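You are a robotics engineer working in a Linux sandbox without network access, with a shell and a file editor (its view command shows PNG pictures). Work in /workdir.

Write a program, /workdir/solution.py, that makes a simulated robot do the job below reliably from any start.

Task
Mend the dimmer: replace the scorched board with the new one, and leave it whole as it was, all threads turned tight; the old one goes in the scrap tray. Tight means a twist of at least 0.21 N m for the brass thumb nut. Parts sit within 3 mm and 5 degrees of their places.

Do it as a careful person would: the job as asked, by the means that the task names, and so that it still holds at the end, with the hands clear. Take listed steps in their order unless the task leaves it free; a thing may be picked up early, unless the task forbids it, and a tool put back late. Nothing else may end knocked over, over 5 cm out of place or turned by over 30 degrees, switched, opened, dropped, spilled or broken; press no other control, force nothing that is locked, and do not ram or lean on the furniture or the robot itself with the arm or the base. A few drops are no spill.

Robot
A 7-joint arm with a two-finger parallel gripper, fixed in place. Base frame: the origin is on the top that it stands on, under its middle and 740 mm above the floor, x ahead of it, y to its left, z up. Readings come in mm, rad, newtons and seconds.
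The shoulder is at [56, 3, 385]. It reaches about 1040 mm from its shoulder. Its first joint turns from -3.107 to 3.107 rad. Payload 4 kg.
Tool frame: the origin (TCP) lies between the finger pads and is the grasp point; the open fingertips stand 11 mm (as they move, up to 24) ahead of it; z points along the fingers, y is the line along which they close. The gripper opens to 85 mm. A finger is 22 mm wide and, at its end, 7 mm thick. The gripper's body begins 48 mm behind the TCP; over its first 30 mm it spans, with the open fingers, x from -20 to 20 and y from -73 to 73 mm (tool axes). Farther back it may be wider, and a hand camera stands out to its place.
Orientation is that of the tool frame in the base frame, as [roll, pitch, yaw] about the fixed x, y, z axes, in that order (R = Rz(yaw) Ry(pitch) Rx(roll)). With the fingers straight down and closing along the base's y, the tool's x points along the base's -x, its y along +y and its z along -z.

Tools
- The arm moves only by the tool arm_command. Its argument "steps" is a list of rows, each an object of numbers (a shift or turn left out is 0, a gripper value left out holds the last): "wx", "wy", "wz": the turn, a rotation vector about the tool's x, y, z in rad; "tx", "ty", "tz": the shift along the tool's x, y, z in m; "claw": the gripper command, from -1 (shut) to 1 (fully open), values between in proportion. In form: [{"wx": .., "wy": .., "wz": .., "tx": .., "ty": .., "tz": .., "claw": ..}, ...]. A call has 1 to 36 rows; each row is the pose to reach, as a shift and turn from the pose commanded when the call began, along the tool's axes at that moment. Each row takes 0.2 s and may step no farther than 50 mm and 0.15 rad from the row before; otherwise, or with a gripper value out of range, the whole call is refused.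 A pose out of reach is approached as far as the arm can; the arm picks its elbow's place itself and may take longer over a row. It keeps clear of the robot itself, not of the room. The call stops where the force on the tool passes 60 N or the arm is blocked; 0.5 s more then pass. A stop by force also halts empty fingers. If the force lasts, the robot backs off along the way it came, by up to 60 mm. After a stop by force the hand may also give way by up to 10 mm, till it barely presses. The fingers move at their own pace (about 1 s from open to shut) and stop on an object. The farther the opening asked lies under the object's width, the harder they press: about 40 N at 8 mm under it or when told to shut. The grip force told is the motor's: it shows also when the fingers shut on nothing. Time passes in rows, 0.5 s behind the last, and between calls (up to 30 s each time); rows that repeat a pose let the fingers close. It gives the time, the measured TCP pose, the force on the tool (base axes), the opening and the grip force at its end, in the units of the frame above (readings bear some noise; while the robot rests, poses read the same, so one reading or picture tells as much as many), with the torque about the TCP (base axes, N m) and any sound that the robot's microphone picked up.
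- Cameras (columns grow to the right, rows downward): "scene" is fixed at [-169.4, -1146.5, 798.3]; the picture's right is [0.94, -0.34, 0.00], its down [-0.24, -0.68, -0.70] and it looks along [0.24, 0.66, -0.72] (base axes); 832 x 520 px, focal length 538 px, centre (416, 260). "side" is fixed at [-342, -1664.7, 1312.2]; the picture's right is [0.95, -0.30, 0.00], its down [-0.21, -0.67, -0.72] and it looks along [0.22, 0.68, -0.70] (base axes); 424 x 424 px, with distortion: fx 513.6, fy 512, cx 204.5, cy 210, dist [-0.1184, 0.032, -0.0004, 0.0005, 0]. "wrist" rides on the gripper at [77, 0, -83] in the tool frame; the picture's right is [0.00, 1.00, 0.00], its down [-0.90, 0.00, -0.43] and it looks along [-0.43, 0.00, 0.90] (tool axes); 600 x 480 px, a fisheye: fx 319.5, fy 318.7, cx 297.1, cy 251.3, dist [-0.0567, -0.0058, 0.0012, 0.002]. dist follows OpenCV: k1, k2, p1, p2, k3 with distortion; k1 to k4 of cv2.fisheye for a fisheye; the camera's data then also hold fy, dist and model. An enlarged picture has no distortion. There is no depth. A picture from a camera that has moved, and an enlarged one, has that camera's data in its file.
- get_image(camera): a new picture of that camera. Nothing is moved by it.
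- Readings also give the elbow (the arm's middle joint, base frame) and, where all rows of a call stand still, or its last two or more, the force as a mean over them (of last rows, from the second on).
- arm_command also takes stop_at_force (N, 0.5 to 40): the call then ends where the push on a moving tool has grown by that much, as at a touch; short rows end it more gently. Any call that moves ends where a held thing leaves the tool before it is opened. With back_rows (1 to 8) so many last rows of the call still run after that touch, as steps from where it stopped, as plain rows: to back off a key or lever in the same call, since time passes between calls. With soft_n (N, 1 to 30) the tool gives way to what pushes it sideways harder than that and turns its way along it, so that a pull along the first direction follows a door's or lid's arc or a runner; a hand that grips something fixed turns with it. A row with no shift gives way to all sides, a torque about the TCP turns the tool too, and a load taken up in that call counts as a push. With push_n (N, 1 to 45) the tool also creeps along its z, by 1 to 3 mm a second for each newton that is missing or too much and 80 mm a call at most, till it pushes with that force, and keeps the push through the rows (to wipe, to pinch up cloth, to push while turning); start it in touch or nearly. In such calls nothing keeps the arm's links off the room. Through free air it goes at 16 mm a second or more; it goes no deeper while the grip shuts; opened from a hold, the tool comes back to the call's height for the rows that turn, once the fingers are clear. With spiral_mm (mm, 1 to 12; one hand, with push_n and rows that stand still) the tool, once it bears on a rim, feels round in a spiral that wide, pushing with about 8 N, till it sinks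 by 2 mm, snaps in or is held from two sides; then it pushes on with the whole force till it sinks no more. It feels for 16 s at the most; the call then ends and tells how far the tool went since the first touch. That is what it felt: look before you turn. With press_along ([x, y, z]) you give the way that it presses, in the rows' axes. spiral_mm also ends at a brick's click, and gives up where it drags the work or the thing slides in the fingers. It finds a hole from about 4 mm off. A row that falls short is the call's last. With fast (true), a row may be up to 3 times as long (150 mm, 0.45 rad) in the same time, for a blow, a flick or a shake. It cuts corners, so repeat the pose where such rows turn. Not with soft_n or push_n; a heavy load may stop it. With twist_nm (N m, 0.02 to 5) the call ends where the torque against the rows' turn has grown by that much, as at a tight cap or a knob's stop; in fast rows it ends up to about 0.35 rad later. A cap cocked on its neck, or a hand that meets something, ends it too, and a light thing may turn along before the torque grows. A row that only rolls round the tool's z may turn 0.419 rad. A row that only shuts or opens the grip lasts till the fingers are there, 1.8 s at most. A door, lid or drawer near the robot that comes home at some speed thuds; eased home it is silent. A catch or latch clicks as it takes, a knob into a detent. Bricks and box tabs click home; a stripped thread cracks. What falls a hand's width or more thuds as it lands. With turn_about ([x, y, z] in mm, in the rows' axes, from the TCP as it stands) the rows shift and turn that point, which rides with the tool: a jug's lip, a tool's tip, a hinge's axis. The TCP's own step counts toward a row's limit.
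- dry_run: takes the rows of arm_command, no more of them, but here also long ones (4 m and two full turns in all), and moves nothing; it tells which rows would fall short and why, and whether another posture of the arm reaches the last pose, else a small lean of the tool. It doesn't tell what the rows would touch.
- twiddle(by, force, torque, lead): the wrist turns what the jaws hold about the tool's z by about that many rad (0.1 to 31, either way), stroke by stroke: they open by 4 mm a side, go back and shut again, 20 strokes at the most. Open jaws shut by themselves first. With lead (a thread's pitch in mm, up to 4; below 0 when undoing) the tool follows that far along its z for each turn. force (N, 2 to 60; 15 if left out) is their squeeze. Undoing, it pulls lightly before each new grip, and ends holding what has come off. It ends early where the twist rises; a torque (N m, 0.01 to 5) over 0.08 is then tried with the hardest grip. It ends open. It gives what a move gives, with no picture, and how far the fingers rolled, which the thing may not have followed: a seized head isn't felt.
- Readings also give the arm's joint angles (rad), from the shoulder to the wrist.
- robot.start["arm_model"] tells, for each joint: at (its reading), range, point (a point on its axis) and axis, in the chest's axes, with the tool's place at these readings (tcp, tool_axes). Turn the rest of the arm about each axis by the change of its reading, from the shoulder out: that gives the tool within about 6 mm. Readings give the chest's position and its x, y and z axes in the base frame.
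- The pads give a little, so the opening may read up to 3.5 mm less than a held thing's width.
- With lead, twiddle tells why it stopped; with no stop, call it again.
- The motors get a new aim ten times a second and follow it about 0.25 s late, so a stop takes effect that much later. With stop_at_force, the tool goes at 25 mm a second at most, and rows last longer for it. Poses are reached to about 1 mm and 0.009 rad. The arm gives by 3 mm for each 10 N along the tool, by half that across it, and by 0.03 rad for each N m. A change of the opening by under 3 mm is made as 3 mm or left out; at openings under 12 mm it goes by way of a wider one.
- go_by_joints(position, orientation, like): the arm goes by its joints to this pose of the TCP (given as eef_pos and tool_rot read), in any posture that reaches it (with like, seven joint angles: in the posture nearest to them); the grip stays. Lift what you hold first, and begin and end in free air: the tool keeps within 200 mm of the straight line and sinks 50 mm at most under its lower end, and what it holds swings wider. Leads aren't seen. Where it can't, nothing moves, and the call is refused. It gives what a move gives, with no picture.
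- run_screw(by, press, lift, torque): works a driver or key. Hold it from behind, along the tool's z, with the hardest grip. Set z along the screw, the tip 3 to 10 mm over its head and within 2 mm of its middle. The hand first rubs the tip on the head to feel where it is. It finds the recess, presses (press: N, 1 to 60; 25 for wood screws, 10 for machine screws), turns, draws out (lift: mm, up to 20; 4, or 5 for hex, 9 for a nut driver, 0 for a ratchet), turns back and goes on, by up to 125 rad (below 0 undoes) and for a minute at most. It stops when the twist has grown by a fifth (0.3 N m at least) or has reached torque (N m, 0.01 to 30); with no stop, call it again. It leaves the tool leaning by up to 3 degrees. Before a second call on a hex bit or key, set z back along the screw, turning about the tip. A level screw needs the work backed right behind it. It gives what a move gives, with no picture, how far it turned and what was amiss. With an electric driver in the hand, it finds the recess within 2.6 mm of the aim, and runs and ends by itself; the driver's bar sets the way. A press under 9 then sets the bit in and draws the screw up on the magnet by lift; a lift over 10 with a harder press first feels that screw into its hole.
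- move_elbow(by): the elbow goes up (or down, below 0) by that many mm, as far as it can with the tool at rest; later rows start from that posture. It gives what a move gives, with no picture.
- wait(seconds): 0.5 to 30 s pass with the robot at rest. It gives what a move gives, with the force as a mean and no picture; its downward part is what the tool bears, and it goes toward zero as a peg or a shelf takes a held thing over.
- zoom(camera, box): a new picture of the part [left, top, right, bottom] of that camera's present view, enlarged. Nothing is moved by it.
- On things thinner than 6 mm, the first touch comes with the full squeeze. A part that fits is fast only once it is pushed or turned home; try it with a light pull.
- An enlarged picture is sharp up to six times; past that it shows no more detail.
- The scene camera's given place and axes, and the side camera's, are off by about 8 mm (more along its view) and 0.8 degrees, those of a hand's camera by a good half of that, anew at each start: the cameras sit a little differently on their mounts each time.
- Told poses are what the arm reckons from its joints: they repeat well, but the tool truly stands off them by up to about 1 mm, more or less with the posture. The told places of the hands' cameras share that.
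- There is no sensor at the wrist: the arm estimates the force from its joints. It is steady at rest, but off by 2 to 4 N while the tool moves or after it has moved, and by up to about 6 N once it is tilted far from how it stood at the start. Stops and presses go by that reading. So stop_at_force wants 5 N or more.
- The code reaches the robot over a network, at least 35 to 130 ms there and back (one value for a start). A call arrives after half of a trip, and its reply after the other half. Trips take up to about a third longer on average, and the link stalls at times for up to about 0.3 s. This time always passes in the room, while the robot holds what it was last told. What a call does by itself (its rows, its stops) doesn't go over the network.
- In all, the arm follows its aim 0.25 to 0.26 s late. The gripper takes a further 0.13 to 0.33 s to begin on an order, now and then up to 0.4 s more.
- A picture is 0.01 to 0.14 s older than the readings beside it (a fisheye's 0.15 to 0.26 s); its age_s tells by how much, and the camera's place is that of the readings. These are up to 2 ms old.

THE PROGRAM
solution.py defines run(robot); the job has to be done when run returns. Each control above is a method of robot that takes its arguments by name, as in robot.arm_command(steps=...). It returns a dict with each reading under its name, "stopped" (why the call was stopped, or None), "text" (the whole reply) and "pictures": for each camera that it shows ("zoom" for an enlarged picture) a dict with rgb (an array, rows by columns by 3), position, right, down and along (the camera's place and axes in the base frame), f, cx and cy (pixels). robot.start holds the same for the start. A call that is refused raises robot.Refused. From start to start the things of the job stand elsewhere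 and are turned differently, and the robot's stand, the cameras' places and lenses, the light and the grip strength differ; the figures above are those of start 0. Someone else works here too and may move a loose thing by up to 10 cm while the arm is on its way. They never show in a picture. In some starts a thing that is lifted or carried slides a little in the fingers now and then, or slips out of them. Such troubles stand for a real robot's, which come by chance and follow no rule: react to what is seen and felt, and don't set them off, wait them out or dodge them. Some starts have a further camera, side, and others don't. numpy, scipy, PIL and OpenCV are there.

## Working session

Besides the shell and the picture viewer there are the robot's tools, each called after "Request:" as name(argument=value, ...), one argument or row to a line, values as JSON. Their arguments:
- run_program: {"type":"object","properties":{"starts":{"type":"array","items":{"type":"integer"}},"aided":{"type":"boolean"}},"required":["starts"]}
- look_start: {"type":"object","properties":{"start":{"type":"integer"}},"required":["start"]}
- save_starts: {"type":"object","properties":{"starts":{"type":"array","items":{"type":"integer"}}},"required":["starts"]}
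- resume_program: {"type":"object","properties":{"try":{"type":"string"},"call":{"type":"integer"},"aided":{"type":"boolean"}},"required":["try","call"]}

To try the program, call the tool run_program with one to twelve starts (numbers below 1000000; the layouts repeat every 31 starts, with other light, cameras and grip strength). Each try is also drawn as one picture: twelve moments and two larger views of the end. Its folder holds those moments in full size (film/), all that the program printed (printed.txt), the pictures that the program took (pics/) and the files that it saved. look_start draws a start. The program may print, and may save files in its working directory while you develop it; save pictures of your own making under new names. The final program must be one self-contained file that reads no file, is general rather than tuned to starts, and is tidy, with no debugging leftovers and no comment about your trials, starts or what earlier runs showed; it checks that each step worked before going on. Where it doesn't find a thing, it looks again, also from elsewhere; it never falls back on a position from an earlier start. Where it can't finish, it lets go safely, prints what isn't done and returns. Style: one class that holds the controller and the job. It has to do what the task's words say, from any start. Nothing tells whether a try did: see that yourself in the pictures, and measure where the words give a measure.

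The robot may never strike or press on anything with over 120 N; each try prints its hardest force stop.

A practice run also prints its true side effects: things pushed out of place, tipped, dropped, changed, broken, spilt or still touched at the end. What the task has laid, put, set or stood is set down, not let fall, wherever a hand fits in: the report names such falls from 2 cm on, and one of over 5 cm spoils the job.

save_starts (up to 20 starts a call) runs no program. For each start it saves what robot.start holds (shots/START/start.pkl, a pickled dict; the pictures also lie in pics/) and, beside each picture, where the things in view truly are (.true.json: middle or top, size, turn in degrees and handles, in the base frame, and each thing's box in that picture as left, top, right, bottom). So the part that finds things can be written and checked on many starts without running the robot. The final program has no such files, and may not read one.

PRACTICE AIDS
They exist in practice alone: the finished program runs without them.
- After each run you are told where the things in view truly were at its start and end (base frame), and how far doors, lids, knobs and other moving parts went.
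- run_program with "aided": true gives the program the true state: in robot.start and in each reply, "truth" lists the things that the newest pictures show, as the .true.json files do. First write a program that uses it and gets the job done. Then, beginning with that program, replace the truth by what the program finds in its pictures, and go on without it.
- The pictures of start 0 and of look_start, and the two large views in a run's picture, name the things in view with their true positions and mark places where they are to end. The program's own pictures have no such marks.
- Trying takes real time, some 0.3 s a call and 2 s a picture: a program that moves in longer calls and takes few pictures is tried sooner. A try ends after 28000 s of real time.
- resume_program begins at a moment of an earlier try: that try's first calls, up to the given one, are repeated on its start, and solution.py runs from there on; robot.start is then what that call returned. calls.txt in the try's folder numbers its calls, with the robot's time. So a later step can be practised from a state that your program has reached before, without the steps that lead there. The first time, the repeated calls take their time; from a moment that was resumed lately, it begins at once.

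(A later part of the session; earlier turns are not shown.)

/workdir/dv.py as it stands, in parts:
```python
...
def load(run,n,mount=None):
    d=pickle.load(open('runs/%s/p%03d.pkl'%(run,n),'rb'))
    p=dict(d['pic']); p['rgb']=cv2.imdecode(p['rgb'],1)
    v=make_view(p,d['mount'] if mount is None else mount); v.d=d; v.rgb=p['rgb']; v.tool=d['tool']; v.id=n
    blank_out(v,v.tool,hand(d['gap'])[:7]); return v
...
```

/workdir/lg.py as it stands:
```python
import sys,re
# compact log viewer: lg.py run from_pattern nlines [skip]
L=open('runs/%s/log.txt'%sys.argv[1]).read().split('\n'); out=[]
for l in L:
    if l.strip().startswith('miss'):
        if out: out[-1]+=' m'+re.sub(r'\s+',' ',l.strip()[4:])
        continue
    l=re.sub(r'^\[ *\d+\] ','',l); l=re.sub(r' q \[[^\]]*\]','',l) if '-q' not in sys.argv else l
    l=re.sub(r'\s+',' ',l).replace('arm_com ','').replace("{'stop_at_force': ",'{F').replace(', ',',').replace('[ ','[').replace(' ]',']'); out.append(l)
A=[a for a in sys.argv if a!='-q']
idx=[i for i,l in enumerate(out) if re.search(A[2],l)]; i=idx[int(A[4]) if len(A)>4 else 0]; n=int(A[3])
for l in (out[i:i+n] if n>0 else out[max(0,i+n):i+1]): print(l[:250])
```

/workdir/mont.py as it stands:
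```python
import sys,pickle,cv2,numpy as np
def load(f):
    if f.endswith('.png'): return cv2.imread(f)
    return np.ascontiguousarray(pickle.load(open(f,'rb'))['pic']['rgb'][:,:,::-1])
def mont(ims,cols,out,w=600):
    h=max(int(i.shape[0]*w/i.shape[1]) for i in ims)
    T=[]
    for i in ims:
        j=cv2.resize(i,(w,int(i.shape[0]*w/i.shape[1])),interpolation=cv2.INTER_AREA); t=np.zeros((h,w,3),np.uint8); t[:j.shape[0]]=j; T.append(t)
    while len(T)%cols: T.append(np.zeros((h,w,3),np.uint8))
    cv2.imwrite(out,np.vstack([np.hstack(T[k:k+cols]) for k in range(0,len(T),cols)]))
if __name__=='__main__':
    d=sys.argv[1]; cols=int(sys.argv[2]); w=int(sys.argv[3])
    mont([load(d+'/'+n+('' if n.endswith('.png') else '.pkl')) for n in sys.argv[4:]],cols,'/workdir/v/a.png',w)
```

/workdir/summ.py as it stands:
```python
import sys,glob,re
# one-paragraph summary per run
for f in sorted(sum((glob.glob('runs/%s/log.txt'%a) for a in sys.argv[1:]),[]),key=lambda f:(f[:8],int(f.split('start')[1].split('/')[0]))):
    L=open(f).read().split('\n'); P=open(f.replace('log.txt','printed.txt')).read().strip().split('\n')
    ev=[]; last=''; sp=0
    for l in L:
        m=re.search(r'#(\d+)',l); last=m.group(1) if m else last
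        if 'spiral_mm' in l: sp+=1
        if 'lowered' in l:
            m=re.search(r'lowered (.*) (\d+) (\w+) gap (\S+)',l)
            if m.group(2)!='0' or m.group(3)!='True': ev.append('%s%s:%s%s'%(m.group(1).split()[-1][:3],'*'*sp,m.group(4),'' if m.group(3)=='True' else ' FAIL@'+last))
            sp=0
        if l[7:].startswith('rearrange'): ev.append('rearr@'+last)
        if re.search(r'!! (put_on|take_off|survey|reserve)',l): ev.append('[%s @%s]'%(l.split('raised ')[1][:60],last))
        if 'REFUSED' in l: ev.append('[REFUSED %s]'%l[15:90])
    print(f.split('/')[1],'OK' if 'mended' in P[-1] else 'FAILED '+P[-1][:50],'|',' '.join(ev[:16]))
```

View /workdir/runs/030_start24/film.png

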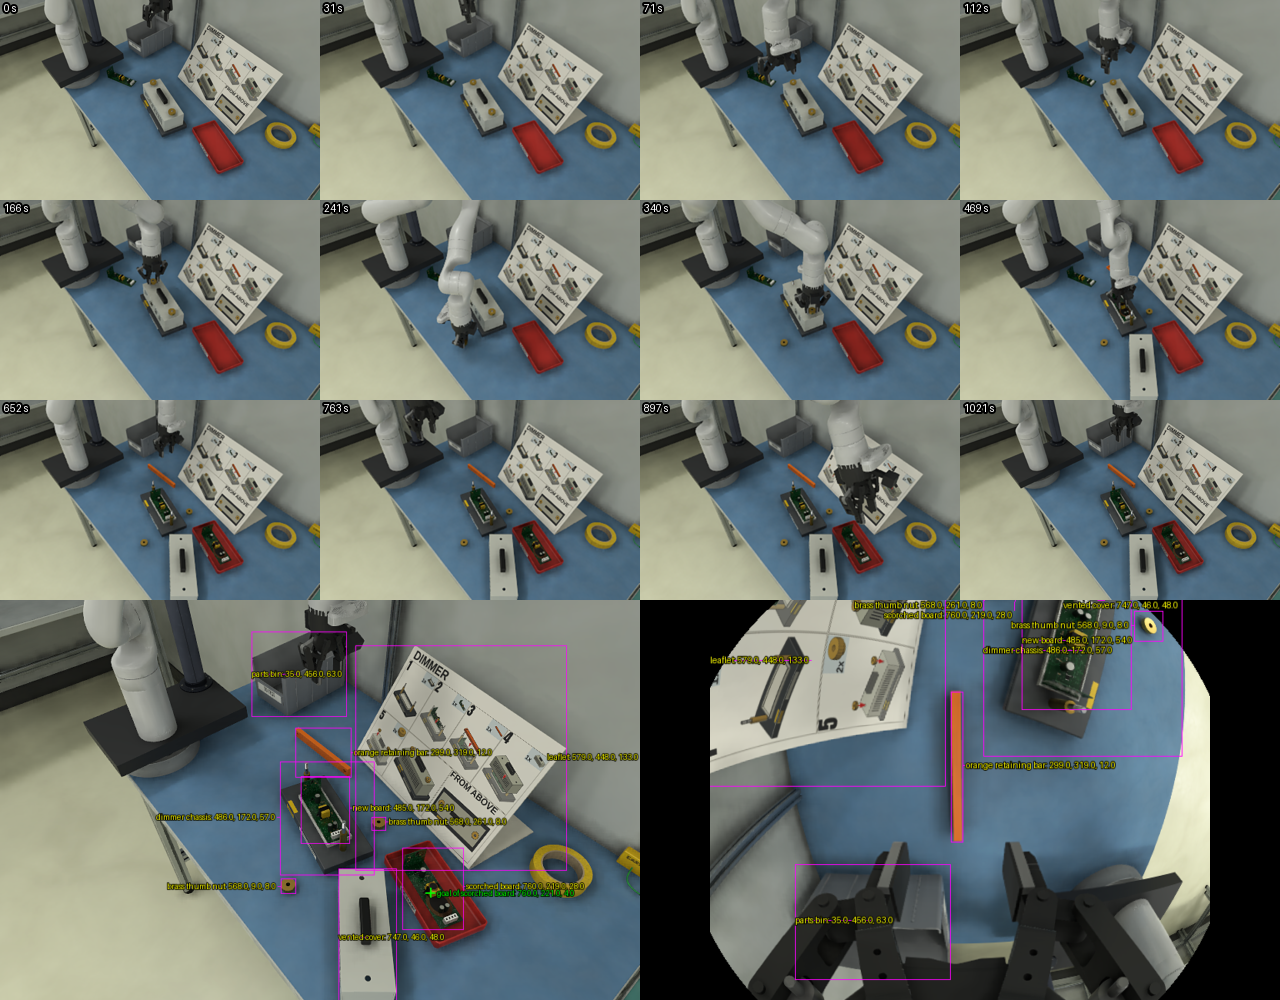

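Request:
run_program(
  starts=[8,11,28,18,19,20,21,25,26,27,29,30],
  aided=true,
)

```text
start 8: the program ran to its end; ended at 1007 s after 542 calls; force stops 0; side effects: none; picture: runs/031_start8/film.png
truly, at the start (base frame, mm): dimmer chassis middle [324.0, 517.0, 57.0], turned -153.0 degrees; new board middle [405.0, 361.0, 24.0], turned -162.0 degrees; vented cover middle [324.0, 517.0, 72.0], turned -153.0 degrees; brass thumb nut middle [408.0, 559.0, 103.0], turned -153.0 degrees; brass thumb nut middle [240.0, 474.0, 103.0], turned -153.0 degrees; scrap top [142.0, 296.0, 4.0], turned 120.0 degrees; scrap tray middle [142.0, 296.0, 13.0], turned 120.0 degrees
truly, at the end (base frame, mm): dimmer chassis middle [324.0, 517.0, 57.0], turned -153.0 degrees; new board middle [324.0, 517.0, 54.0], turned -153.0 degrees; vented cover middle [325.0, 518.0, 72.0], turned -153.0 degrees; brass thumb nut middle [408.0, 559.0, 103.0], turned 24.0 degrees; brass thumb nut middle [240.0, 474.0, 103.0], turned 127.0 degrees; scorched board middle [142.0, 297.0, 28.0], turned -60.0 degrees; scrap top [142.0, 296.0, 4.0], turned 120.0 degrees; scrap tray middle [142.0, 296.0, 13.0], turned 120.0 degrees; leaflet middle [409.0, 92.0, 133.0], turned -134.0 degrees
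The dimmer is mended.

start 11: the program ran to its end; ended at 1088 s after 589 calls; force stops 0; side effects: none; picture: runs/031_start11/film.png
truly, at the start (base frame, mm): dimmer chassis middle [339.0, 529.0, 57.0], turned -120.0 degrees; new board middle [545.0, 527.0, 24.0], turned -146.0 degrees; vented cover middle [339.0, 529.0, 72.0], turned -120.0 degrees; brass thumb nut middle [386.0, 610.0, 103.0], turned -120.0 degrees; brass thumb nut middle [292.0, 447.0, 103.0], turned -120.0 degrees; scrap top [175.0, 306.0, 4.0], turned 158.0 degrees; leaflet middle [505.0, 203.0, 133.0], turned -124.0 degrees; scrap tray middle [175.0, 306.0, 13.0], turned 158.0 degrees
truly, at the end (base frame, mm): dimmer chassis middle [339.0, 528.0, 57.0], turned -120.0 degrees; new board middle [340.0, 529.0, 54.0], turned -120.0 degrees; vented cover middle [339.0, 528.0, 72.0], turned -120.0 degrees; brass thumb nut middle [386.0, 610.0, 103.0], turned -35.0 degrees; brass thumb nut middle [292.0, 447.0, 103.0], turned 79.0 degrees; scorched board middle [175.0, 308.0, 28.0], turned -22.0 degrees; scrap top [175.0, 306.0, 4.0], turned 158.0 degrees; scrap tray middle [175.0, 306.0, 13.0], turned 158.0 degrees; leaflet middle [505.0, 203.0, 133.0], turned -124.0 degrees
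Trouble: the new board does not show where it should.
Trouble: the new board is not between the fingers.
The dimmer is mended.

start 28: the program ran to its end; ended at 1148 s after 676 calls; force stops 0; side effects: none; picture: runs/031_start28/film.png
truly, at the start (base frame, mm): dimmer chassis middle [33.0, 614.0, 57.0], turned -82.0 degrees; new board middle [211.0, 539.0, 24.0], turned -82.0 degrees; vented cover middle [33.0, 614.0, 72.0], turned -82.0 degrees; brass thumb nut middle [19.0, 707.0, 103.0], turned -82.0 degrees; brass thumb nut middle [46.0, 521.0, 103.0], turned -82.0 degrees; scrap top [213.0, 282.0, 4.0], turned 109.0 degrees; leaflet middle [459.0, 339.0, 133.0], turned -88.0 degrees; scrap tray middle [213.0, 282.0, 13.0], turned 109.0 degrees; masking tape middle [456.0, 55.0, 13.0], turned -90.0 degrees
truly, at the end (base frame, mm): dimmer chassis middle [33.0, 614.0, 57.0], turned -82.0 degrees; new board middle [33.0, 615.0, 54.0], turned -81.0 degrees; vented cover middle [34.0, 615.0, 72.0], turned -82.0 degrees; brass thumb nut middle [19.0, 707.0, 103.0], turned -21.0 degrees; brass thumb nut middle [47.0, 522.0, 103.0], turned 114.0 degrees; scorched board middle [212.0, 284.0, 28.0], turned -71.0 degrees; scrap top [213.0, 282.0, 4.0], turned 109.0 degrees; scrap tray middle [213.0, 282.0, 13.0], turned 109.0 degrees
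Trouble: something is in the way of the bar.
Trouble: the second nut is not between the fingers.
Trouble: the second nut does not sit in its place.
Trouble: the second nut does not sit in its place.
Trouble: something is in the way of the second nut.
Trouble: the second nut does not sit in its place.
Trouble: the second nut does not sit in its place.
Not done: put the second nut in

start 18: the program ran to its end; ended at 1067 s after 576 calls; force stops 0; side effects: none; picture: runs/031_start18/film.png
truly, at the start (base frame, mm): dimmer chassis middle [436.0, 77.0, 57.0], turned -3.0 degrees; new board middle [207.0, 166.0, 24.0], turned 131.0 degrees; vented cover middle [436.0, 77.0, 72.0], turned -3.0 degrees; brass thumb nut middle [342.0, 82.0, 103.0], turned -3.0 degrees; brass thumb nut middle [530.0, 72.0, 103.0], turned -3.0 degrees; scrap top [703.0, 174.0, 4.0], turned -14.0 degrees; leaflet middle [463.0, 406.0, 133.0], turned -11.0 degrees
truly, at the end (base frame, mm): dimmer chassis middle [436.0, 77.0, 57.0], turned -3.0 degrees; new board middle [436.0, 77.0, 54.0], turned -3.0 degrees; vented cover middle [436.0, 77.0, 72.0], turned -3.0 degrees; brass thumb nut middle [342.0, 82.0, 103.0], turned 32.0 degrees; brass thumb nut middle [530.0, 72.0, 103.0], turned 37.0 degrees; scorched board middle [705.0, 174.0, 28.0], turned -14.0 degrees; scrap top [703.0, 174.0, 4.0], turned -14.0 degrees; scrap tray middle [703.0, 174.0, 13.0], turned -14.0 degrees; leaflet middle [463.0, 406.0, 133.0], turned -11.0 degrees
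Trouble: something is in the way of the bar.
The dimmer is mended.

start 19: the program ran to its end; ended at 1063 s after 585 calls; force stops 0; side effects: none; picture: runs/031_start19/film.png
truly, at the start (base frame, mm): dimmer chassis middle [511.0, 95.0, 57.0], turned -17.0 degrees; new board middle [252.0, 146.0, 24.0], turned -63.0 degrees; vented cover middle [510.0, 95.0, 72.0], turned -17.0 degrees; brass thumb nut middle [421.0, 123.0, 103.0], turned -17.0 degrees; brass thumb nut middle [600.0, 67.0, 103.0], turned -17.0 degrees; scrap top [817.0, 106.0, 4.0], turned -6.0 degrees; leaflet middle [545.0, 336.0, 133.0], turned 3.0 degrees; parts bin middle [35.0, 406.0, 63.0], turned 3.0 degrees
truly, at the end (base frame, mm): dimmer chassis middle [510.0, 95.0, 57.0], turned -17.0 degrees; new board middle [511.0, 95.0, 54.0], turned -17.0 degrees; vented cover middle [509.0, 95.0, 72.0], turned -18.0 degrees; brass thumb nut middle [420.0, 123.0, 103.0], turned -3.0 degrees; brass thumb nut middle [600.0, 67.0, 103.0], turned 101.0 degrees; scorched board middle [804.0, 107.0, 28.0], turned -6.0 degrees; scrap top [817.0, 106.0, 4.0], turned -6.0 degrees; leaflet middle [545.0, 336.0, 133.0], turned 3.0 degrees; scrap tray middle [817.0, 106.0, 13.0], turned -6.0 degrees
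The dimmer is mended.

start 20: the program ran to its end; ended at 986 s after 538 calls; force stops 0; side effects: none; picture: runs/031_start20/film.png
truly, at the start (base frame, mm): dimmer chassis middle [440.0, 44.0, 57.0], turned -34.0 degrees; new board middle [213.0, 80.0, 24.0], turned -68.0 degrees; vented cover middle [440.0, 44.0, 72.0], turned -34.0 degrees; brass thumb nut middle [362.0, 97.0, 103.0], turned -34.0 degrees; brass thumb nut middle [517.0, -9.0, 103.0], turned -34.0 degrees; scrap top [771.0, 134.0, 4.0], turned 17.0 degrees; leaflet middle [454.0, 375.0, 133.0], turned 2.0 degrees
truly, at the end (base frame, mm): dimmer chassis middle [440.0, 44.0, 57.0], turned -34.0 degrees; new board middle [440.0, 44.0, 54.0], turned -34.0 degrees; vented cover middle [440.0, 44.0, 72.0], turned -34.0 degrees; brass thumb nut middle [362.0, 97.0, 103.0], turned -62.0 degrees; brass thumb nut middle [517.0, -9.0, 103.0], turned -17.0 degrees; scorched board middle [759.0, 130.0, 28.0], turned 17.0 degrees; scrap top [771.0, 134.0, 4.0], turned 17.0 degrees; scrap tray middle [771.0, 134.0, 13.0], turned 17.0 degrees; leaflet middle [454.0, 375.0, 133.0], turned 2.0 degrees
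The dimmer is mended.

start 21: the program ran to its end; ended at 981 s after 539 calls; force stops 0; side effects: none; picture: runs/031_start21/film.png
truly, at the start (base frame, mm): dimmer chassis middle [504.0, 70.0, 57.0], turned -23.0 degrees; new board middle [273.0, 112.0, 24.0], turned 82.0 degrees; vented cover middle [504.0, 70.0, 72.0], turned -23.0 degrees; brass thumb nut middle [418.0, 107.0, 103.0], turned -23.0 degrees; brass thumb nut middle [591.0, 33.0, 103.0], turned -23.0 degrees; scrap top [779.0, 19.0, 4.0], turned 1.0 degrees; scrap tray middle [779.0, 19.0, 13.0], turned 1.0 degrees
truly, at the end (base frame, mm): dimmer chassis middle [504.0, 69.0, 57.0], turned -23.0 degrees; new board middle [504.0, 69.0, 54.0], turned -23.0 degrees; vented cover middle [504.0, 69.0, 72.0], turned -23.0 degrees; brass thumb nut middle [417.0, 106.0, 103.0], turned 84.0 degrees; brass thumb nut middle [590.0, 33.0, 103.0], turned -134.0 degrees; scorched board middle [781.0, 19.0, 28.0], turned 1.0 degrees; scrap top [779.0, 19.0, 4.0], turned 1.0 degrees; scrap tray middle [779.0, 19.0, 13.0], turned 1.0 degrees; leaflet middle [531.0, 394.0, 133.0], turned -8.0 degrees
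Trouble: the second nut is not between the fingers.
The dimmer is mended.

start 25: the program ran to its end; ended at 1041 s after 581 calls; force stops 0; side effects: none; picture: runs/031_start25/film.png
truly, at the start (base frame, mm): dimmer chassis middle [32.0, -585.0, 57.0], turned 70.0 degrees; new board middle [-148.0, -637.0, 24.0], turned 91.0 degrees; vented cover middle [32.0, -585.0, 72.0], turned 70.0 degrees; brass thumb nut middle [1.0, -673.0, 103.0], turned 70.0 degrees; brass thumb nut middle [64.0, -496.0, 103.0], turned 70.0 degrees; scrap top [1.0, -295.0, 4.0], turned -109.0 degrees; scrap tray middle [1.0, -295.0, 13.0], turned -109.0 degrees; leaflet middle [-316.0, -395.0, 133.0], turned 83.0 degrees
truly, at the end (base frame, mm): dimmer chassis middle [32.0, -585.0, 57.0], turned 70.0 degrees; new board middle [32.0, -585.0, 54.0], turned 70.0 degrees; vented cover middle [32.0, -585.0, 72.0], turned 71.0 degrees; brass thumb nut middle [0.0, -673.0, 103.0], turned -129.0 degrees; brass thumb nut middle [64.0, -496.0, 103.0], turned 165.0 degrees; scorched board middle [1.0, -294.0, 28.0], turned 71.0 degrees; scrap top [1.0, -295.0, 4.0], turned -109.0 degrees; scrap tray middle [1.0, -295.0, 13.0], turned -109.0 degrees; leaflet middle [-316.0, -395.0, 133.0], turned 83.0 degrees
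Trouble: the bar is not between the fingers.
The dimmer is mended.

start 26: the program ran to its end; ended at 947 s after 512 calls; force stops 0; side effects: none; picture: runs/031_start26/film.png
truly, at the start (base frame, mm): dimmer chassis middle [459.0, 83.0, 57.0], turned 47.0 degrees; new board middle [234.0, 157.0, 24.0], turned 123.0 degrees; vented cover middle [459.0, 83.0, 72.0], turned 47.0 degrees; brass thumb nut middle [395.0, 15.0, 103.0], turned 47.0 degrees; brass thumb nut middle [523.0, 152.0, 103.0], turned 47.0 degrees; scrap top [747.0, 119.0, 4.0], turned 3.0 degrees; scrap tray middle [747.0, 119.0, 13.0], turned 3.0 degrees
truly, at the end (base frame, mm): dimmer chassis middle [459.0, 84.0, 57.0], turned 47.0 degrees; new board middle [459.0, 84.0, 54.0], turned 47.0 degrees; vented cover middle [458.0, 84.0, 72.0], turned 47.0 degrees; brass thumb nut middle [394.0, 15.0, 103.0], turned 87.0 degrees; brass thumb nut middle [523.0, 152.0, 103.0], turned -103.0 degrees; scorched board middle [747.0, 119.0, 28.0], turned 3.0 degrees; scrap top [747.0, 119.0, 4.0], turned 3.0 degrees; leaflet middle [462.0, 425.0, 133.0], turned 0.0 degrees; scrap tray middle [747.0, 119.0, 13.0], turned 3.0 degrees
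The dimmer is mended.

start 27: the program ran to its end; ended at 1009 s after 553 calls; force stops 0; side effects: none; picture: runs/031_start27/film.png
truly, at the start (base frame, mm): dimmer chassis middle [643.0, 9.0, 57.0], turned 17.0 degrees; new board middle [360.0, 32.0, 24.0], turned 23.0 degrees; vented cover middle [643.0, 9.0, 72.0], turned 17.0 degrees; brass thumb nut middle [553.0, -19.0, 103.0], turned 17.0 degrees; brass thumb nut middle [732.0, 37.0, 103.0], turned 17.0 degrees; scrap top [765.0, 180.0, 4.0], turned -2.0 degrees
truly, at the end (base frame, mm): dimmer chassis middle [643.0, 9.0, 57.0], turned 17.0 degrees; new board middle [643.0, 9.0, 54.0], turned 17.0 degrees; vented cover middle [643.0, 9.0, 72.0], turned 18.0 degrees; brass thumb nut middle [553.0, -19.0, 103.0], turned 62.0 degrees; brass thumb nut middle [732.0, 37.0, 103.0], turned 87.0 degrees; scorched board middle [751.0, 180.0, 28.0], turned -2.0 degrees; scrap top [765.0, 180.0, 4.0], turned -2.0 degrees; scrap tray middle [765.0, 180.0, 13.0], turned -2.0 degrees; leaflet middle [559.0, 419.0, 133.0], turned 16.0 degrees
Trouble: the bar does not show where it should.
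The dimmer is mended.

start 29: the program ran to its end; ended at 1106 s after 551 calls; force stops 0; side effects: none; picture: runs/031_start29/film.png
truly, at the start (base frame, mm): dimmer chassis middle [381.0, -481.0, 57.0], turned 136.0 degrees; new board middle [292.0, -621.0, 24.0], turned 168.0 degrees; vented cover middle [381.0, -481.0, 72.0], turned 136.0 degrees; brass thumb nut middle [448.0, -547.0, 103.0], turned 136.0 degrees; brass thumb nut middle [314.0, -415.0, 103.0], turned 136.0 degrees; scrap top [93.0, -281.0, 4.0], turned -123.0 degrees; leaflet middle [-54.0, -584.0, 133.0], turned 133.0 degrees; scrap tray middle [93.0, -281.0, 13.0], turned -123.0 degrees
truly, at the end (base frame, mm): dimmer chassis middle [381.0, -481.0, 57.0], turned 136.0 degrees; new board middle [381.0, -481.0, 54.0], turned 136.0 degrees; vented cover middle [380.0, -481.0, 72.0], turned 136.0 degrees; brass thumb nut middle [448.0, -547.0, 103.0], turned -11.0 degrees; brass thumb nut middle [314.0, -415.0, 103.0], turned 142.0 degrees; scorched board middle [93.0, -282.0, 28.0], turned 57.0 degrees; scrap top [93.0, -281.0, 4.0], turned -123.0 degrees; scrap tray middle [93.0, -281.0, 13.0], turned -123.0 degrees; leaflet middle [-54.0, -584.0, 133.0], turned 133.0 degrees
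The dimmer is mended.

start 30: the program ran to its end; ended at 997 s after 583 calls; force stops 0; side effects: none; picture: runs/031_start30/film.png
truly, at the start (base frame, mm): dimmer chassis middle [452.0, 8.0, 57.0], turned 11.0 degrees; new board middle [243.0, 21.0, 24.0], turned 66.0 degrees; vented cover middle [452.0, 8.0, 72.0], turned 11.0 degrees; brass thumb nut middle [360.0, -11.0, 103.0], turned 11.0 degrees; brass thumb nut middle [544.0, 26.0, 103.0], turned 11.0 degrees; scrap top [720.0, 42.0, 4.0], turned -20.0 degrees; scrap tray middle [720.0, 42.0, 13.0], turned -20.0 degrees
truly, at the end (base frame, mm): dimmer chassis middle [452.0, 7.0, 57.0], turned 11.0 degrees; new board middle [451.0, 7.0, 54.0], turned 11.0 degrees; vented cover middle [452.0, 7.0, 72.0], turned 11.0 degrees; brass thumb nut middle [360.0, -11.0, 103.0], turned -103.0 degrees; brass thumb nut middle [544.0, 26.0, 103.0], turned 44.0 degrees; scorched board middle [722.0, 41.0, 28.0], turned -20.0 degrees; scrap top [720.0, 42.0, 4.0], turned -20.0 degrees; scrap tray middle [720.0, 42.0, 13.0], turned -20.0 degrees; leaflet middle [598.0, 316.0, 133.0], turned 4.0 degrees
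The dimmer is mended.
```

```bash
cd /workdir; python summ.py '031_*' | cut -c1-400; for r in 11 21 25 28; do echo == $r; python lg.py 031_start$r 'left the tool' -2 0| cut -c1-200;  python lg.py 031_start$r 'left the tool' 16 0 | grep "fit\|search" | cut -c1-150| head -5; done
```

```text
031_start8 OK | rearr@2 boa:-0.1 bar:-0.3 rearr@359 cov:0.6 nut:-1.0 nut:-0.9
031_start11 OK | [the new board does not show where it should @265] [the new board is not between the fingers @297] boa:-0.4 bar*:-0.2 cov:-0.3 nut:-0.6 rearr@514 nut:-1.2
031_start18 OK | bar:0.9 FAIL@236 [something is in the way of the bar @236] boa*:-1.5 bar:0.3 cov:-0.1 nut:-0.6 nut:-1.1
031_start19 OK | boa:0.6 FAIL@254 boa:-0.0 bar:0.5 cov*:-0.7 nut:-0.6 nut:-1.2
031_start20 OK | boa:0.1 bar*:0.4 cov:-0.0 nut:-0.7 nut:-0.7
031_start21 OK | boa:0.4 bar*:0.7 cov:-0.3 nut:-0.5 [the second nut is not between the fingers @453] nut:-0.2
031_start25 OK | boa:0.1 [the bar is not between the fingers @324] bar:0.3 cov:-0.2 nut:-0.4 rearr@510 nut:-0.6
031_start26 OK | boa:0.3 bar:-0.3 cov:-0.1 nut:-0.5 nut:-0.6
031_start27 OK | boa:0.0 [the bar does not show where it should @311] bar:-0.4 cov:-0.4 nut:-0.8 nut:-0.8
031_start28 FAILED Not done: put the second nut in | bar:0.4 FAIL@220 [something is in the way of the bar @220] boa:-0.0 bar:0.3 cov:-0.3 nut:-0.8 [the second nut is not between the fingers @489] nut*:-14.6 [the second nut does not sit in its place @527] nut*:-15.0 [the second nut does not sit in its place @563] nut:13.8 FAIL@604 nut:4.0 FAIL@614 [something is in the way of the second nut @614] nu
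031_start29 OK | boa:0.2 bar*:-0.1 cov*:-0.2 nut:-0.2 rearr@480 nut:-0.4
031_start30 OK | boa:0.2 bar:-0.0 cov:-0.1 nut:-0.8 nut:-0.3
== 11
set_down chassis
locate chassis
 #297 20 t 527.2 [597.9,487.9,138.2] F [0.5,0.5,-0.2] gap 0.0 29.0 ['stopped in row 5: the held thing left the tool; the commanded pose is now the measured one'] m [ 92.1 -7.3 -196.9 52.4 -57.7 -369.1
 fit p060 chassis q 0.70 n 440 [339.75 527.54 0. -120.01] change [0.29 -0.21 0. 0. -0. -0.01]
 search [61] 10 140 score 0.75 [340.08 527.68 0. -119.99] was [340.08 527.68 0. -119.99] 0.2s
 fit p062 chassis q 0.68 n 440 [339.73 527.51 0. -120.02] change [0.32 -0.22 0. 0. -0. -0.02]
 fit p063 board q 0.76 n 350 [597.82 491.57 -0. -152.81] change [0.27 -3.23 -0. -0. 0. 2.64]
== 21
== 25
== 28
locate cover
 #488 20 t 902.3 [192.9,632.8,286.2] F [-0.5,-2.0,-0.7] gap 30.0 35.0  m [ 0.2 0.1 -0.3 -0.1 -1.6 0.5]
 #489 5 t 903.6 [143.4,654.6,286.5] F [-0.9,-0.3,-0.1] gap 0.0 19.4 ['heard: thud','stopped in row 4: the held thing left the tool; the commanded pose is now the measured one'] m [ 6. -2.7 0. 2.3 -2.3
 fit p097 nut q 0.24 n 75 [142. 654.59 -0. -143.11] change [0.58 -0.32 -0. 0. -0. 0.]
 search [98] 3 140 score 0.87 [169.65 648.68 0. -143.11] was [142.65 654.68 0. -143.11] 0.1s
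 fit p099 nut q 0.70 n 74 [168.93 646.75 -0. -143.08] change [1.74 1.11 -0. 0. 0. 0.03]Traceback (most recent call last):
  File "/workdir/lg.py", line 11, in <module>
    idx=[i for i,l in enumerate(out) if re.search(A[2],l)]; i=idx[int(A[4]) if len(A)>4 else 0]; n=int(A[3])
                                                              ~~~^^^^^^^^^^^^^^^^^^^^^^^^^^^^^^
IndexError: list index out of range
Traceback (most recent call last):
  File "/workdir/lg.py", line 11, in <module>
    idx=[i for i,l in enumerate(out) if re.search(A[2],l)]; i=idx[int(A[4]) if len(A)>4 else 0]; n=int(A[3])
                                                              ~~~^^^^^^^^^^^^^^^^^^^^^^^^^^^^^^
IndexError: list index out of range
Traceback (most recent call last):
  File "/workdir/lg.py", line 11, in <module>
    idx=[i for i,l in enumerate(out) if re.search(A[2],l)]; i=idx[int(A[4]) if len(A)>4 else 0]; n=int(A[3])
                                                              ~~~^^^^^^^^^^^^^^^^^^^^^^^^^^^^^^
IndexError: list index out of range
Traceback (most recent call last):
  File "/workdir/lg.py", line 11, in <module>
    idx=[i for i,l in enumerate(out) if re.search(A[2],l)]; i=idx[int(A[4]) if len(A)>4 else 0]; n=int(A[3])
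                                                              ~~~^^^^^^^^^^^^^^^^^^^^^^^^^^^^^^
IndexError: list index out of range
```

```bash
cd /workdir && echo == 21; python lg.py 031_start21 'not between' -7 0| cut -c1-200; echo == 25; python lg.py 031_start25 'not between' -7 0| cut -c1-200; echo == 18;  python lg.py 031_start18 'lowered bar 0 False' -7 0| cut -c1-200; echo == 19;  python lg.py 031_start19 'False gap' -8 0| cut -c1-200; echo == 28; python lg.py 031_start28 'does not sit' -22 0| cut -c1-200
```

```text
== 21
 #447 1 t 791.4 [369.5,208.0,54.8] F [-1.1,0.6,-0.1] gap 49.6 0.1  m [-0.8 0.1 0.4 1.6 2. 3.9]
 #448 1 t 792.1 [369.7,208.0,53.8] F [-1.1,1.1,-0.1] gap 49.2 0.0  m [-0.6 0.1 -0.6 1.6 0. 3.9]
 #449 1 t 792.9 [369.8,208.1,53.9] F [-1.1,1.2,-0.2] gap 49.2 0.1  m [-0.5 0.2 -0.5 1.6 0. 3.9]
 #450 1 t 793.7 [370.1,207.0,54.6] F [-0.8,0.4,0.0] gap 49.6 0.0  m [-0.2 -0.9 0.2 -3.6 -2. -3.1]
 #451 6 {F10} t 795.4 [370.4,207.7,26.2] F [0.5,1.5,0.6] gap 49.2 0.1  m [ 0.1 -0.2 -0.2 -3.6 -2. -3.1]
 #452 1 t 796.2 [370.5,207.7,26.6] F [0.5,1.5,0.6] gap 49.2 0.1  m [ 0.2 -0.2 0.2 -3.6 -3. -3.1]
 #453 1 t 797.8 [370.4,207.7,26.5] F [0.6,1.5,0.5] gap 0.0 23.4  m [ 0.1 -0.2 0.1 -3.6 -3. -3.1]
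!! pick raised the second nut is not between the fingers
== 25
 #317 5 t 548.9 [98.8,-331.5,81.2] F [0.6,1.5,-0.1] gap 43.9 0.0  m [-0.2 1.2 -0.3 -0.6 4.1 -0.6]
 fit p068 bar q 0.97 n 140 [98.86 -333.07 -0. 69.9] change [-0.1 0.07 -0. -0. 0. -0.01]
 #320 1 t 550.9 [98.0,-332.3,54.1] F [0.6,1.3,-1.1] gap 43.9 0.0  m [-0.9 0.5 -0.4 -1.3 2.2 -0.3]
 #321 1 t 551.6 [99.0,-333.2,54.5] F [1.0,1.0,-1.6] gap 43.9 0.2  m [ 0.1 -0.4 -0. -4. 0.8 -0.3]
 #322 6 {F10} t 553.4 [98.4,-332.7,26.2] F [1.5,2.0,-0.3] gap 43.9 0.1  m [-0.5 0.1 -0.3 -4. 0.8 -0.3]
 #323 1 t 554.1 [98.4,-332.9,26.1] F [1.6,1.8,-0.2] gap 43.9 0.0  m [-0.5 -0.1 -0.4 -4. 0.8 -0.3]
 #324 1 t 555.7 [98.4,-332.9,26.1] F [1.5,1.9,-0.3] gap 0.0 35.3  m [-0.5 -0.1 -0.4 -4. 0.8 -0.3]
!! pick raised the bar is not between the fingers
== 18
 #230 1 t 453.9 [709.4,28.2,31.4] F [-1.5,2.8,-0.2] gap 23.9 44.8  m [-0.5 0.5 0.2 0.6 0.9 -1.8]
 #231 1 t 454.9 [710.4,28.1,31.7] F [-2.0,3.2,0.1] gap 23.9 45.1  m [ 0.5 0.4 0.5 0.7 -1.3 -0.8]
 #232 1 t 455.8 [709.8,27.8,30.8] F [-2.6,2.2,0.6] gap 23.9 45.1  m [-0.1 0.1 -0.4 0.7 -1.3 -0.8]
 #233 7 {F5} t 457.8 [710.6,27.7,26.0] F [-2.8,3.1,4.4] gap 23.9 44.5  m [ 0.7 -0. 3. 0.7 -1.3 -0.8]
 fit p042 bar HELD q 0.92 n 90 [711.82 26.51 -0.16 -20.09] change [-0.11 -0.38 0.97 0.01 0.65 0.02]
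 fit p042 bar HELD q 0.92 n 90 [711.82 26.51 -0.16 -20.09] change [-0.11 -0.38 0.97 0.01 0.65 0.02]
 #236 2 {F20} t 460.5 [709.2,27.6,27.7] F [-0.7,2.8,-1.2] gap 23.9 44.2  m [-0.6 -0.1 -3.1 -4.6 7.1 3.1]
lowered bar 0 False gap 0.9 [711. 27. 0. -20.]
== 19
 #247 1 t 463.3 [800.4,107.8,40.2] F [0.1,1.2,-1.1] gap 23.9 39.6  m [-0.4 0.4 -1.5 -2. 1.4 0. ]
 #248 1 t 464.1 [800.7,108.2,40.8] F [-0.2,1.3,-1.5] gap 23.9 39.8  m [-0.1 0.8 -0.9 -2. 1.4 0. ]
 #249 1 t 464.8 [800.2,108.1,41.6] F [-0.3,1.2,-1.3] gap 23.9 39.7  m [-0.6 0.7 -0.1 -2. 1.4 0. ]
 #250 1 t 465.6 [801.2,107.4,41.0] F [0.1,1.0,-0.9] gap 23.9 39.9  m [ 0.4 0. -0.7 -2. 1.4 0. ]
 #251 7 {F5} t 467.5 [801.8,107.1,37.8] F [-0.8,0.5,3.7] gap 23.9 39.9  m [ 1. -0.3 4. -5.7 3.8 -1.4]
 fit p048 board HELD q 0.83 n 180 [804.02 107.82 5.21 -6.48] change [-0.16 0.16 1.02 0.63 -0.01 -0.09]
 fit p048 board HELD q 0.83 n 180 [804.02 107.82 5.21 -6.48] change [-0.16 0.16 1.01 0.63 -0. -0.09]
 #254 2 {F20} t 470.0 [799.4,107.2,38.2] F [0.1,0.0,0.7] gap 23.9 39.7  m [-1.4 -0.3 -3.4 4.4 3.4 1. ]
lowered old board 0 False gap 0.6 [803.09 107.99 4. -6.36]
== 28
 fit p101 nut HELD q 0.77 n 55 [169.69 644.34 -6.29 -143.1] change [2.44 1.98 -6.34 0.19 -0.4 -0.]
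set_down chassis
locate cover
 #510 18 t 930.2 [138.4,658.3,286.6] F [0.1,-0.5,0.3] gap 29.5 35.1  m [ 1. 1. 0.1 -4.5 3. -1.9]
 fit p102 cover q 0.98 n 205 [32.43 616.17 24. -81.83] change [-1.32 0.62 0. 0. -0. -0.14]
 #513 17 t 935.8 [46.8,522.2,170.8] F [-1.0,-0.6,-0.4] gap 29.5 34.7  m [ 0.4 0.6 0.9 -0.5 3.6 -3.9]
 fit p103 nut HELD q 0.77 n 56 [46.96 518.7 136.58 -111.84] change [2.91 2.17 -6.89 0.26 -0.6 -0.]
 fit p103 nut HELD q 0.77 n 56 [46.96 518.7 136.58 -111.84] change [2.91 2.17 -6.89 0.26 -0.61 -0.]
 fit p104 stud q 0.89 n 37 [45.87 522.26 95. -111.68] change [-0.57 0.06 -0. 0. -0. 0.01]
 #517 4 {F9} t 938.7 [46.2,525.2,151.5] F [-0.2,-1.3,0.4] gap 29.5 34.2  m [ 0.4 -0. 0.7 -3.8 2.3 -2. ]
 #518 1 t 939.5 [46.2,525.4,152.0] F [-0.1,-1.0,0.4] gap 29.5 34.3  m [ 0.4 0.2 1.2 -1.8 2.6 -4. ]
 #519 1 t 940.2 [45.4,526.0,150.6] F [-0.3,-1.0,0.1] gap 29.5 34.9  m [-0.4 0.8 -0.2 -1.8 2.6 -2. ]
 #520 1 t 941.0 [46.3,525.0,151.5] F [-1.5,-1.3,0.2] gap 29.5 34.8  m [ 0.5 -0.2 0.7 -2.1 4.6 5. ]
 #521 1 t 942.2 [45.9,525.9,151.1] F [-2.1,-0.2,0.2] gap 29.5 34.7  m [ 0.1 0.7 0.3 4.6 0.3 -0.1]
 #522 16 {F5} t 945.3 [45.6,525.2,139.4] F [-1.4,-1.2,1.1] gap 29.5 34.7 ["stopped in row 12: the force on the tool changed by as much as was asked; the commanded pose now lies on the row's line,as fa
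 fit p105 nut HELD q 0.71 n 56 [45.76 521.91 105.76 -111.71] change [0.2 0.15 -0.22 0.11 -0.28 0.]
 fit p105 nut HELD q 0.71 n 56 [45.76 521.92 105.77 -111.71] change [0.19 0.15 -0.21 0.1 -0.28 0.]
 #525 3 {'push_n': 6,'spiral_mm': 3,'press_along': [-0.008999878500492012,-0.0015925884144791552,0.9999582320522785]} t 950.5 [45.8,524.9,122.5] F [-1.0,-1.2,1.8] gap 29.5 35.0 ['the tool went since t
lowered second nut 10 True gap -14.6 [45.87 522.26 103. -111.68]
 #526 1 t 951.7 [45.8,524.9,122.4] F [-1.0,-0.9,1.5] gap 49.7 0.1  m [ 0. -0. -0.1 -0. 0. -0. ]
 #527 2 t 952.6 [45.6,524.3,177.1] F [-0.2,-0.4,0.1] gap 49.7 0.1  m [-0.2 -0.6 -0.4 1. 0.1 -0. ]
 fit p106 nut q 0.65 n 74 [45.9 521.92 98.5 -111.68] change [0.3 0.15 -4.51 -0. -0. 0.]
!! set_down raised the second nut does not sit in its place
```

```bash
cd /workdir && cat dv.py; python - <<'E'
import pickle,cv2,numpy as np
ims=[]
for run,ns in (('031_start28',(98,99,100)),('029_start17',(87,88,89)),('030_start24',(84,85,86))):
    row=[]
    for n in ns:
        d=pickle.load(open('runs/%s/p%03d.pkl'%(run,n),'rb')); im=cv2.imdecode(d['pic']['rgb'],1)[...,::-1]
        s=min(420/im.shape[1],340/im.shape[0]); im=cv2.resize(im,None,fx=s,fy=s,interpolation=cv2.INTER_AREA); c=np.zeros((340,420,3),np.uint8); c[:im.shape[0],:im.shape[1]]=im; row.append(c)
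    ims.append(np.hstack(row))
cv2.imwrite('v/a.png',np.vstack(ims))
S=pickle.load(open('shots/0/start.pkl','rb')); print(S['arm_model']['range'])
E
```

```text
"""dev helpers for the new run format"""
import pickle,glob,json,os,sys
from main import *
from mont import mont
np.set_printoptions(suppress=True,linewidth=200,precision=2)
def xyy(T): return np.r_[T[:3,3],np.degrees(heading(T))]
def load(run,n,mount=None):
    d=pickle.load(open('runs/%s/p%03d.pkl'%(run,n),'rb'))
    p=dict(d['pic']); p['rgb']=cv2.imdecode(p['rgb'],1)
    v=make_view(p,d['mount'] if mount is None else mount); v.d=d; v.rgb=p['rgb']; v.tool=d['tool']; v.id=n
    blank_out(v,v.tool,hand(d['gap'])[:7]); return v
def fits(run):
    out=[]
    with open('runs/%s/fits.pkl'%run,'rb') as f:
        while True:
            try: out.append(pickle.load(f))
            except EOFError: return out
def draw(v,f=None,w=600,txt=''):
    im=np.ascontiguousarray(v.rgb[:,:,::-1]).copy(); scale=w/im.shape[1]
    cs,_=cv2.findContours(v.usable,cv2.RETR_LIST,cv2.CHAIN_APPROX_SIMPLE); cv2.drawContours(im,cs,-1,(255,255,0),1)
    im=cv2.resize(im,None,fx=scale,fy=scale,interpolation=cv2.INTER_CUBIC if scale>1 else cv2.INTER_AREA)
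    for g in ([] if f is None else f if isinstance(f,list) else [f]):
      if hasattr(g,'edges'):
        for u,ok in zip(project(v,carry(g.pose,g.edges[:,:3])),g.found):
            cv2.circle(im,tuple(int(x) for x in ((u+.5)*scale-.5)*16),18,(255,0,255) if ok else (0,0,255),-1,cv2.LINE_AA,4)
      txt+=' %.2f'%g.quality
    cv2.putText(im,'%s'%v.id+txt,(6,22),0,.7,(0,255,255),2)
    return im
def refit(run,f):
    v=load(run,f['id']); b=f['bodies'] if f['name']=='?' else SHAPES[{'nut':'first nut','board':'old board'}.get(f['name'],f['name'])]
    return v,fit(v,b,f['prior'],f['doubt'],f['reach'],f['others'],f['pivot'])
def showfits(run,ids,cols=3,w=600):
    ims=[]; F=fits(run)
    for i in ids:
        fs=[f for f in F if f['id']==i]
        if fs: rs=[refit(run,f) for f in fs]; ims.append(draw(rs[0][0],[r[1] for r in rs],w))
        else: ims.append(draw(load(run,i),None,w))
    mont(ims,cols,'v/a.png',w)
def topmap(S,extra=()):
    g=S['ground']; im=np.zeros(g.shape+(3,),np.uint8); im[S['bench']]=(70,70,70); im[S['mat']]=(140,90,50)
    h=stamp(g.copy(),[(S['at'][n],b) for n in S['at'] for b in SHAPES[n]]+[(flat(),b) for b in STAND],0)
    im[h>0]=cv2.applyColorMap(np.clip(h*.85,0,255).astype(np.uint8),cv2.COLORMAP_TURBO)[h>0]
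    for p in extra: cv2.circle(im,tuple(int(c) for c in cells(np.array(p[:3],float))[::-1]),4,(255,255,255),-1)
    return im
if __name__=='__main__':
    showfits(sys.argv[1],[int(x) for x in sys.argv[4:]],int(sys.argv[2]),int(sys.argv[3]))
[[-3.05433, 3.05433], [-2.19911, 2.19911], [-3.05433, 3.05433], [0.03491, 2.53073], [-3.05433, 3.05433], [-2.04204, 2.04204], [-3.05433, 3.05433]]
```

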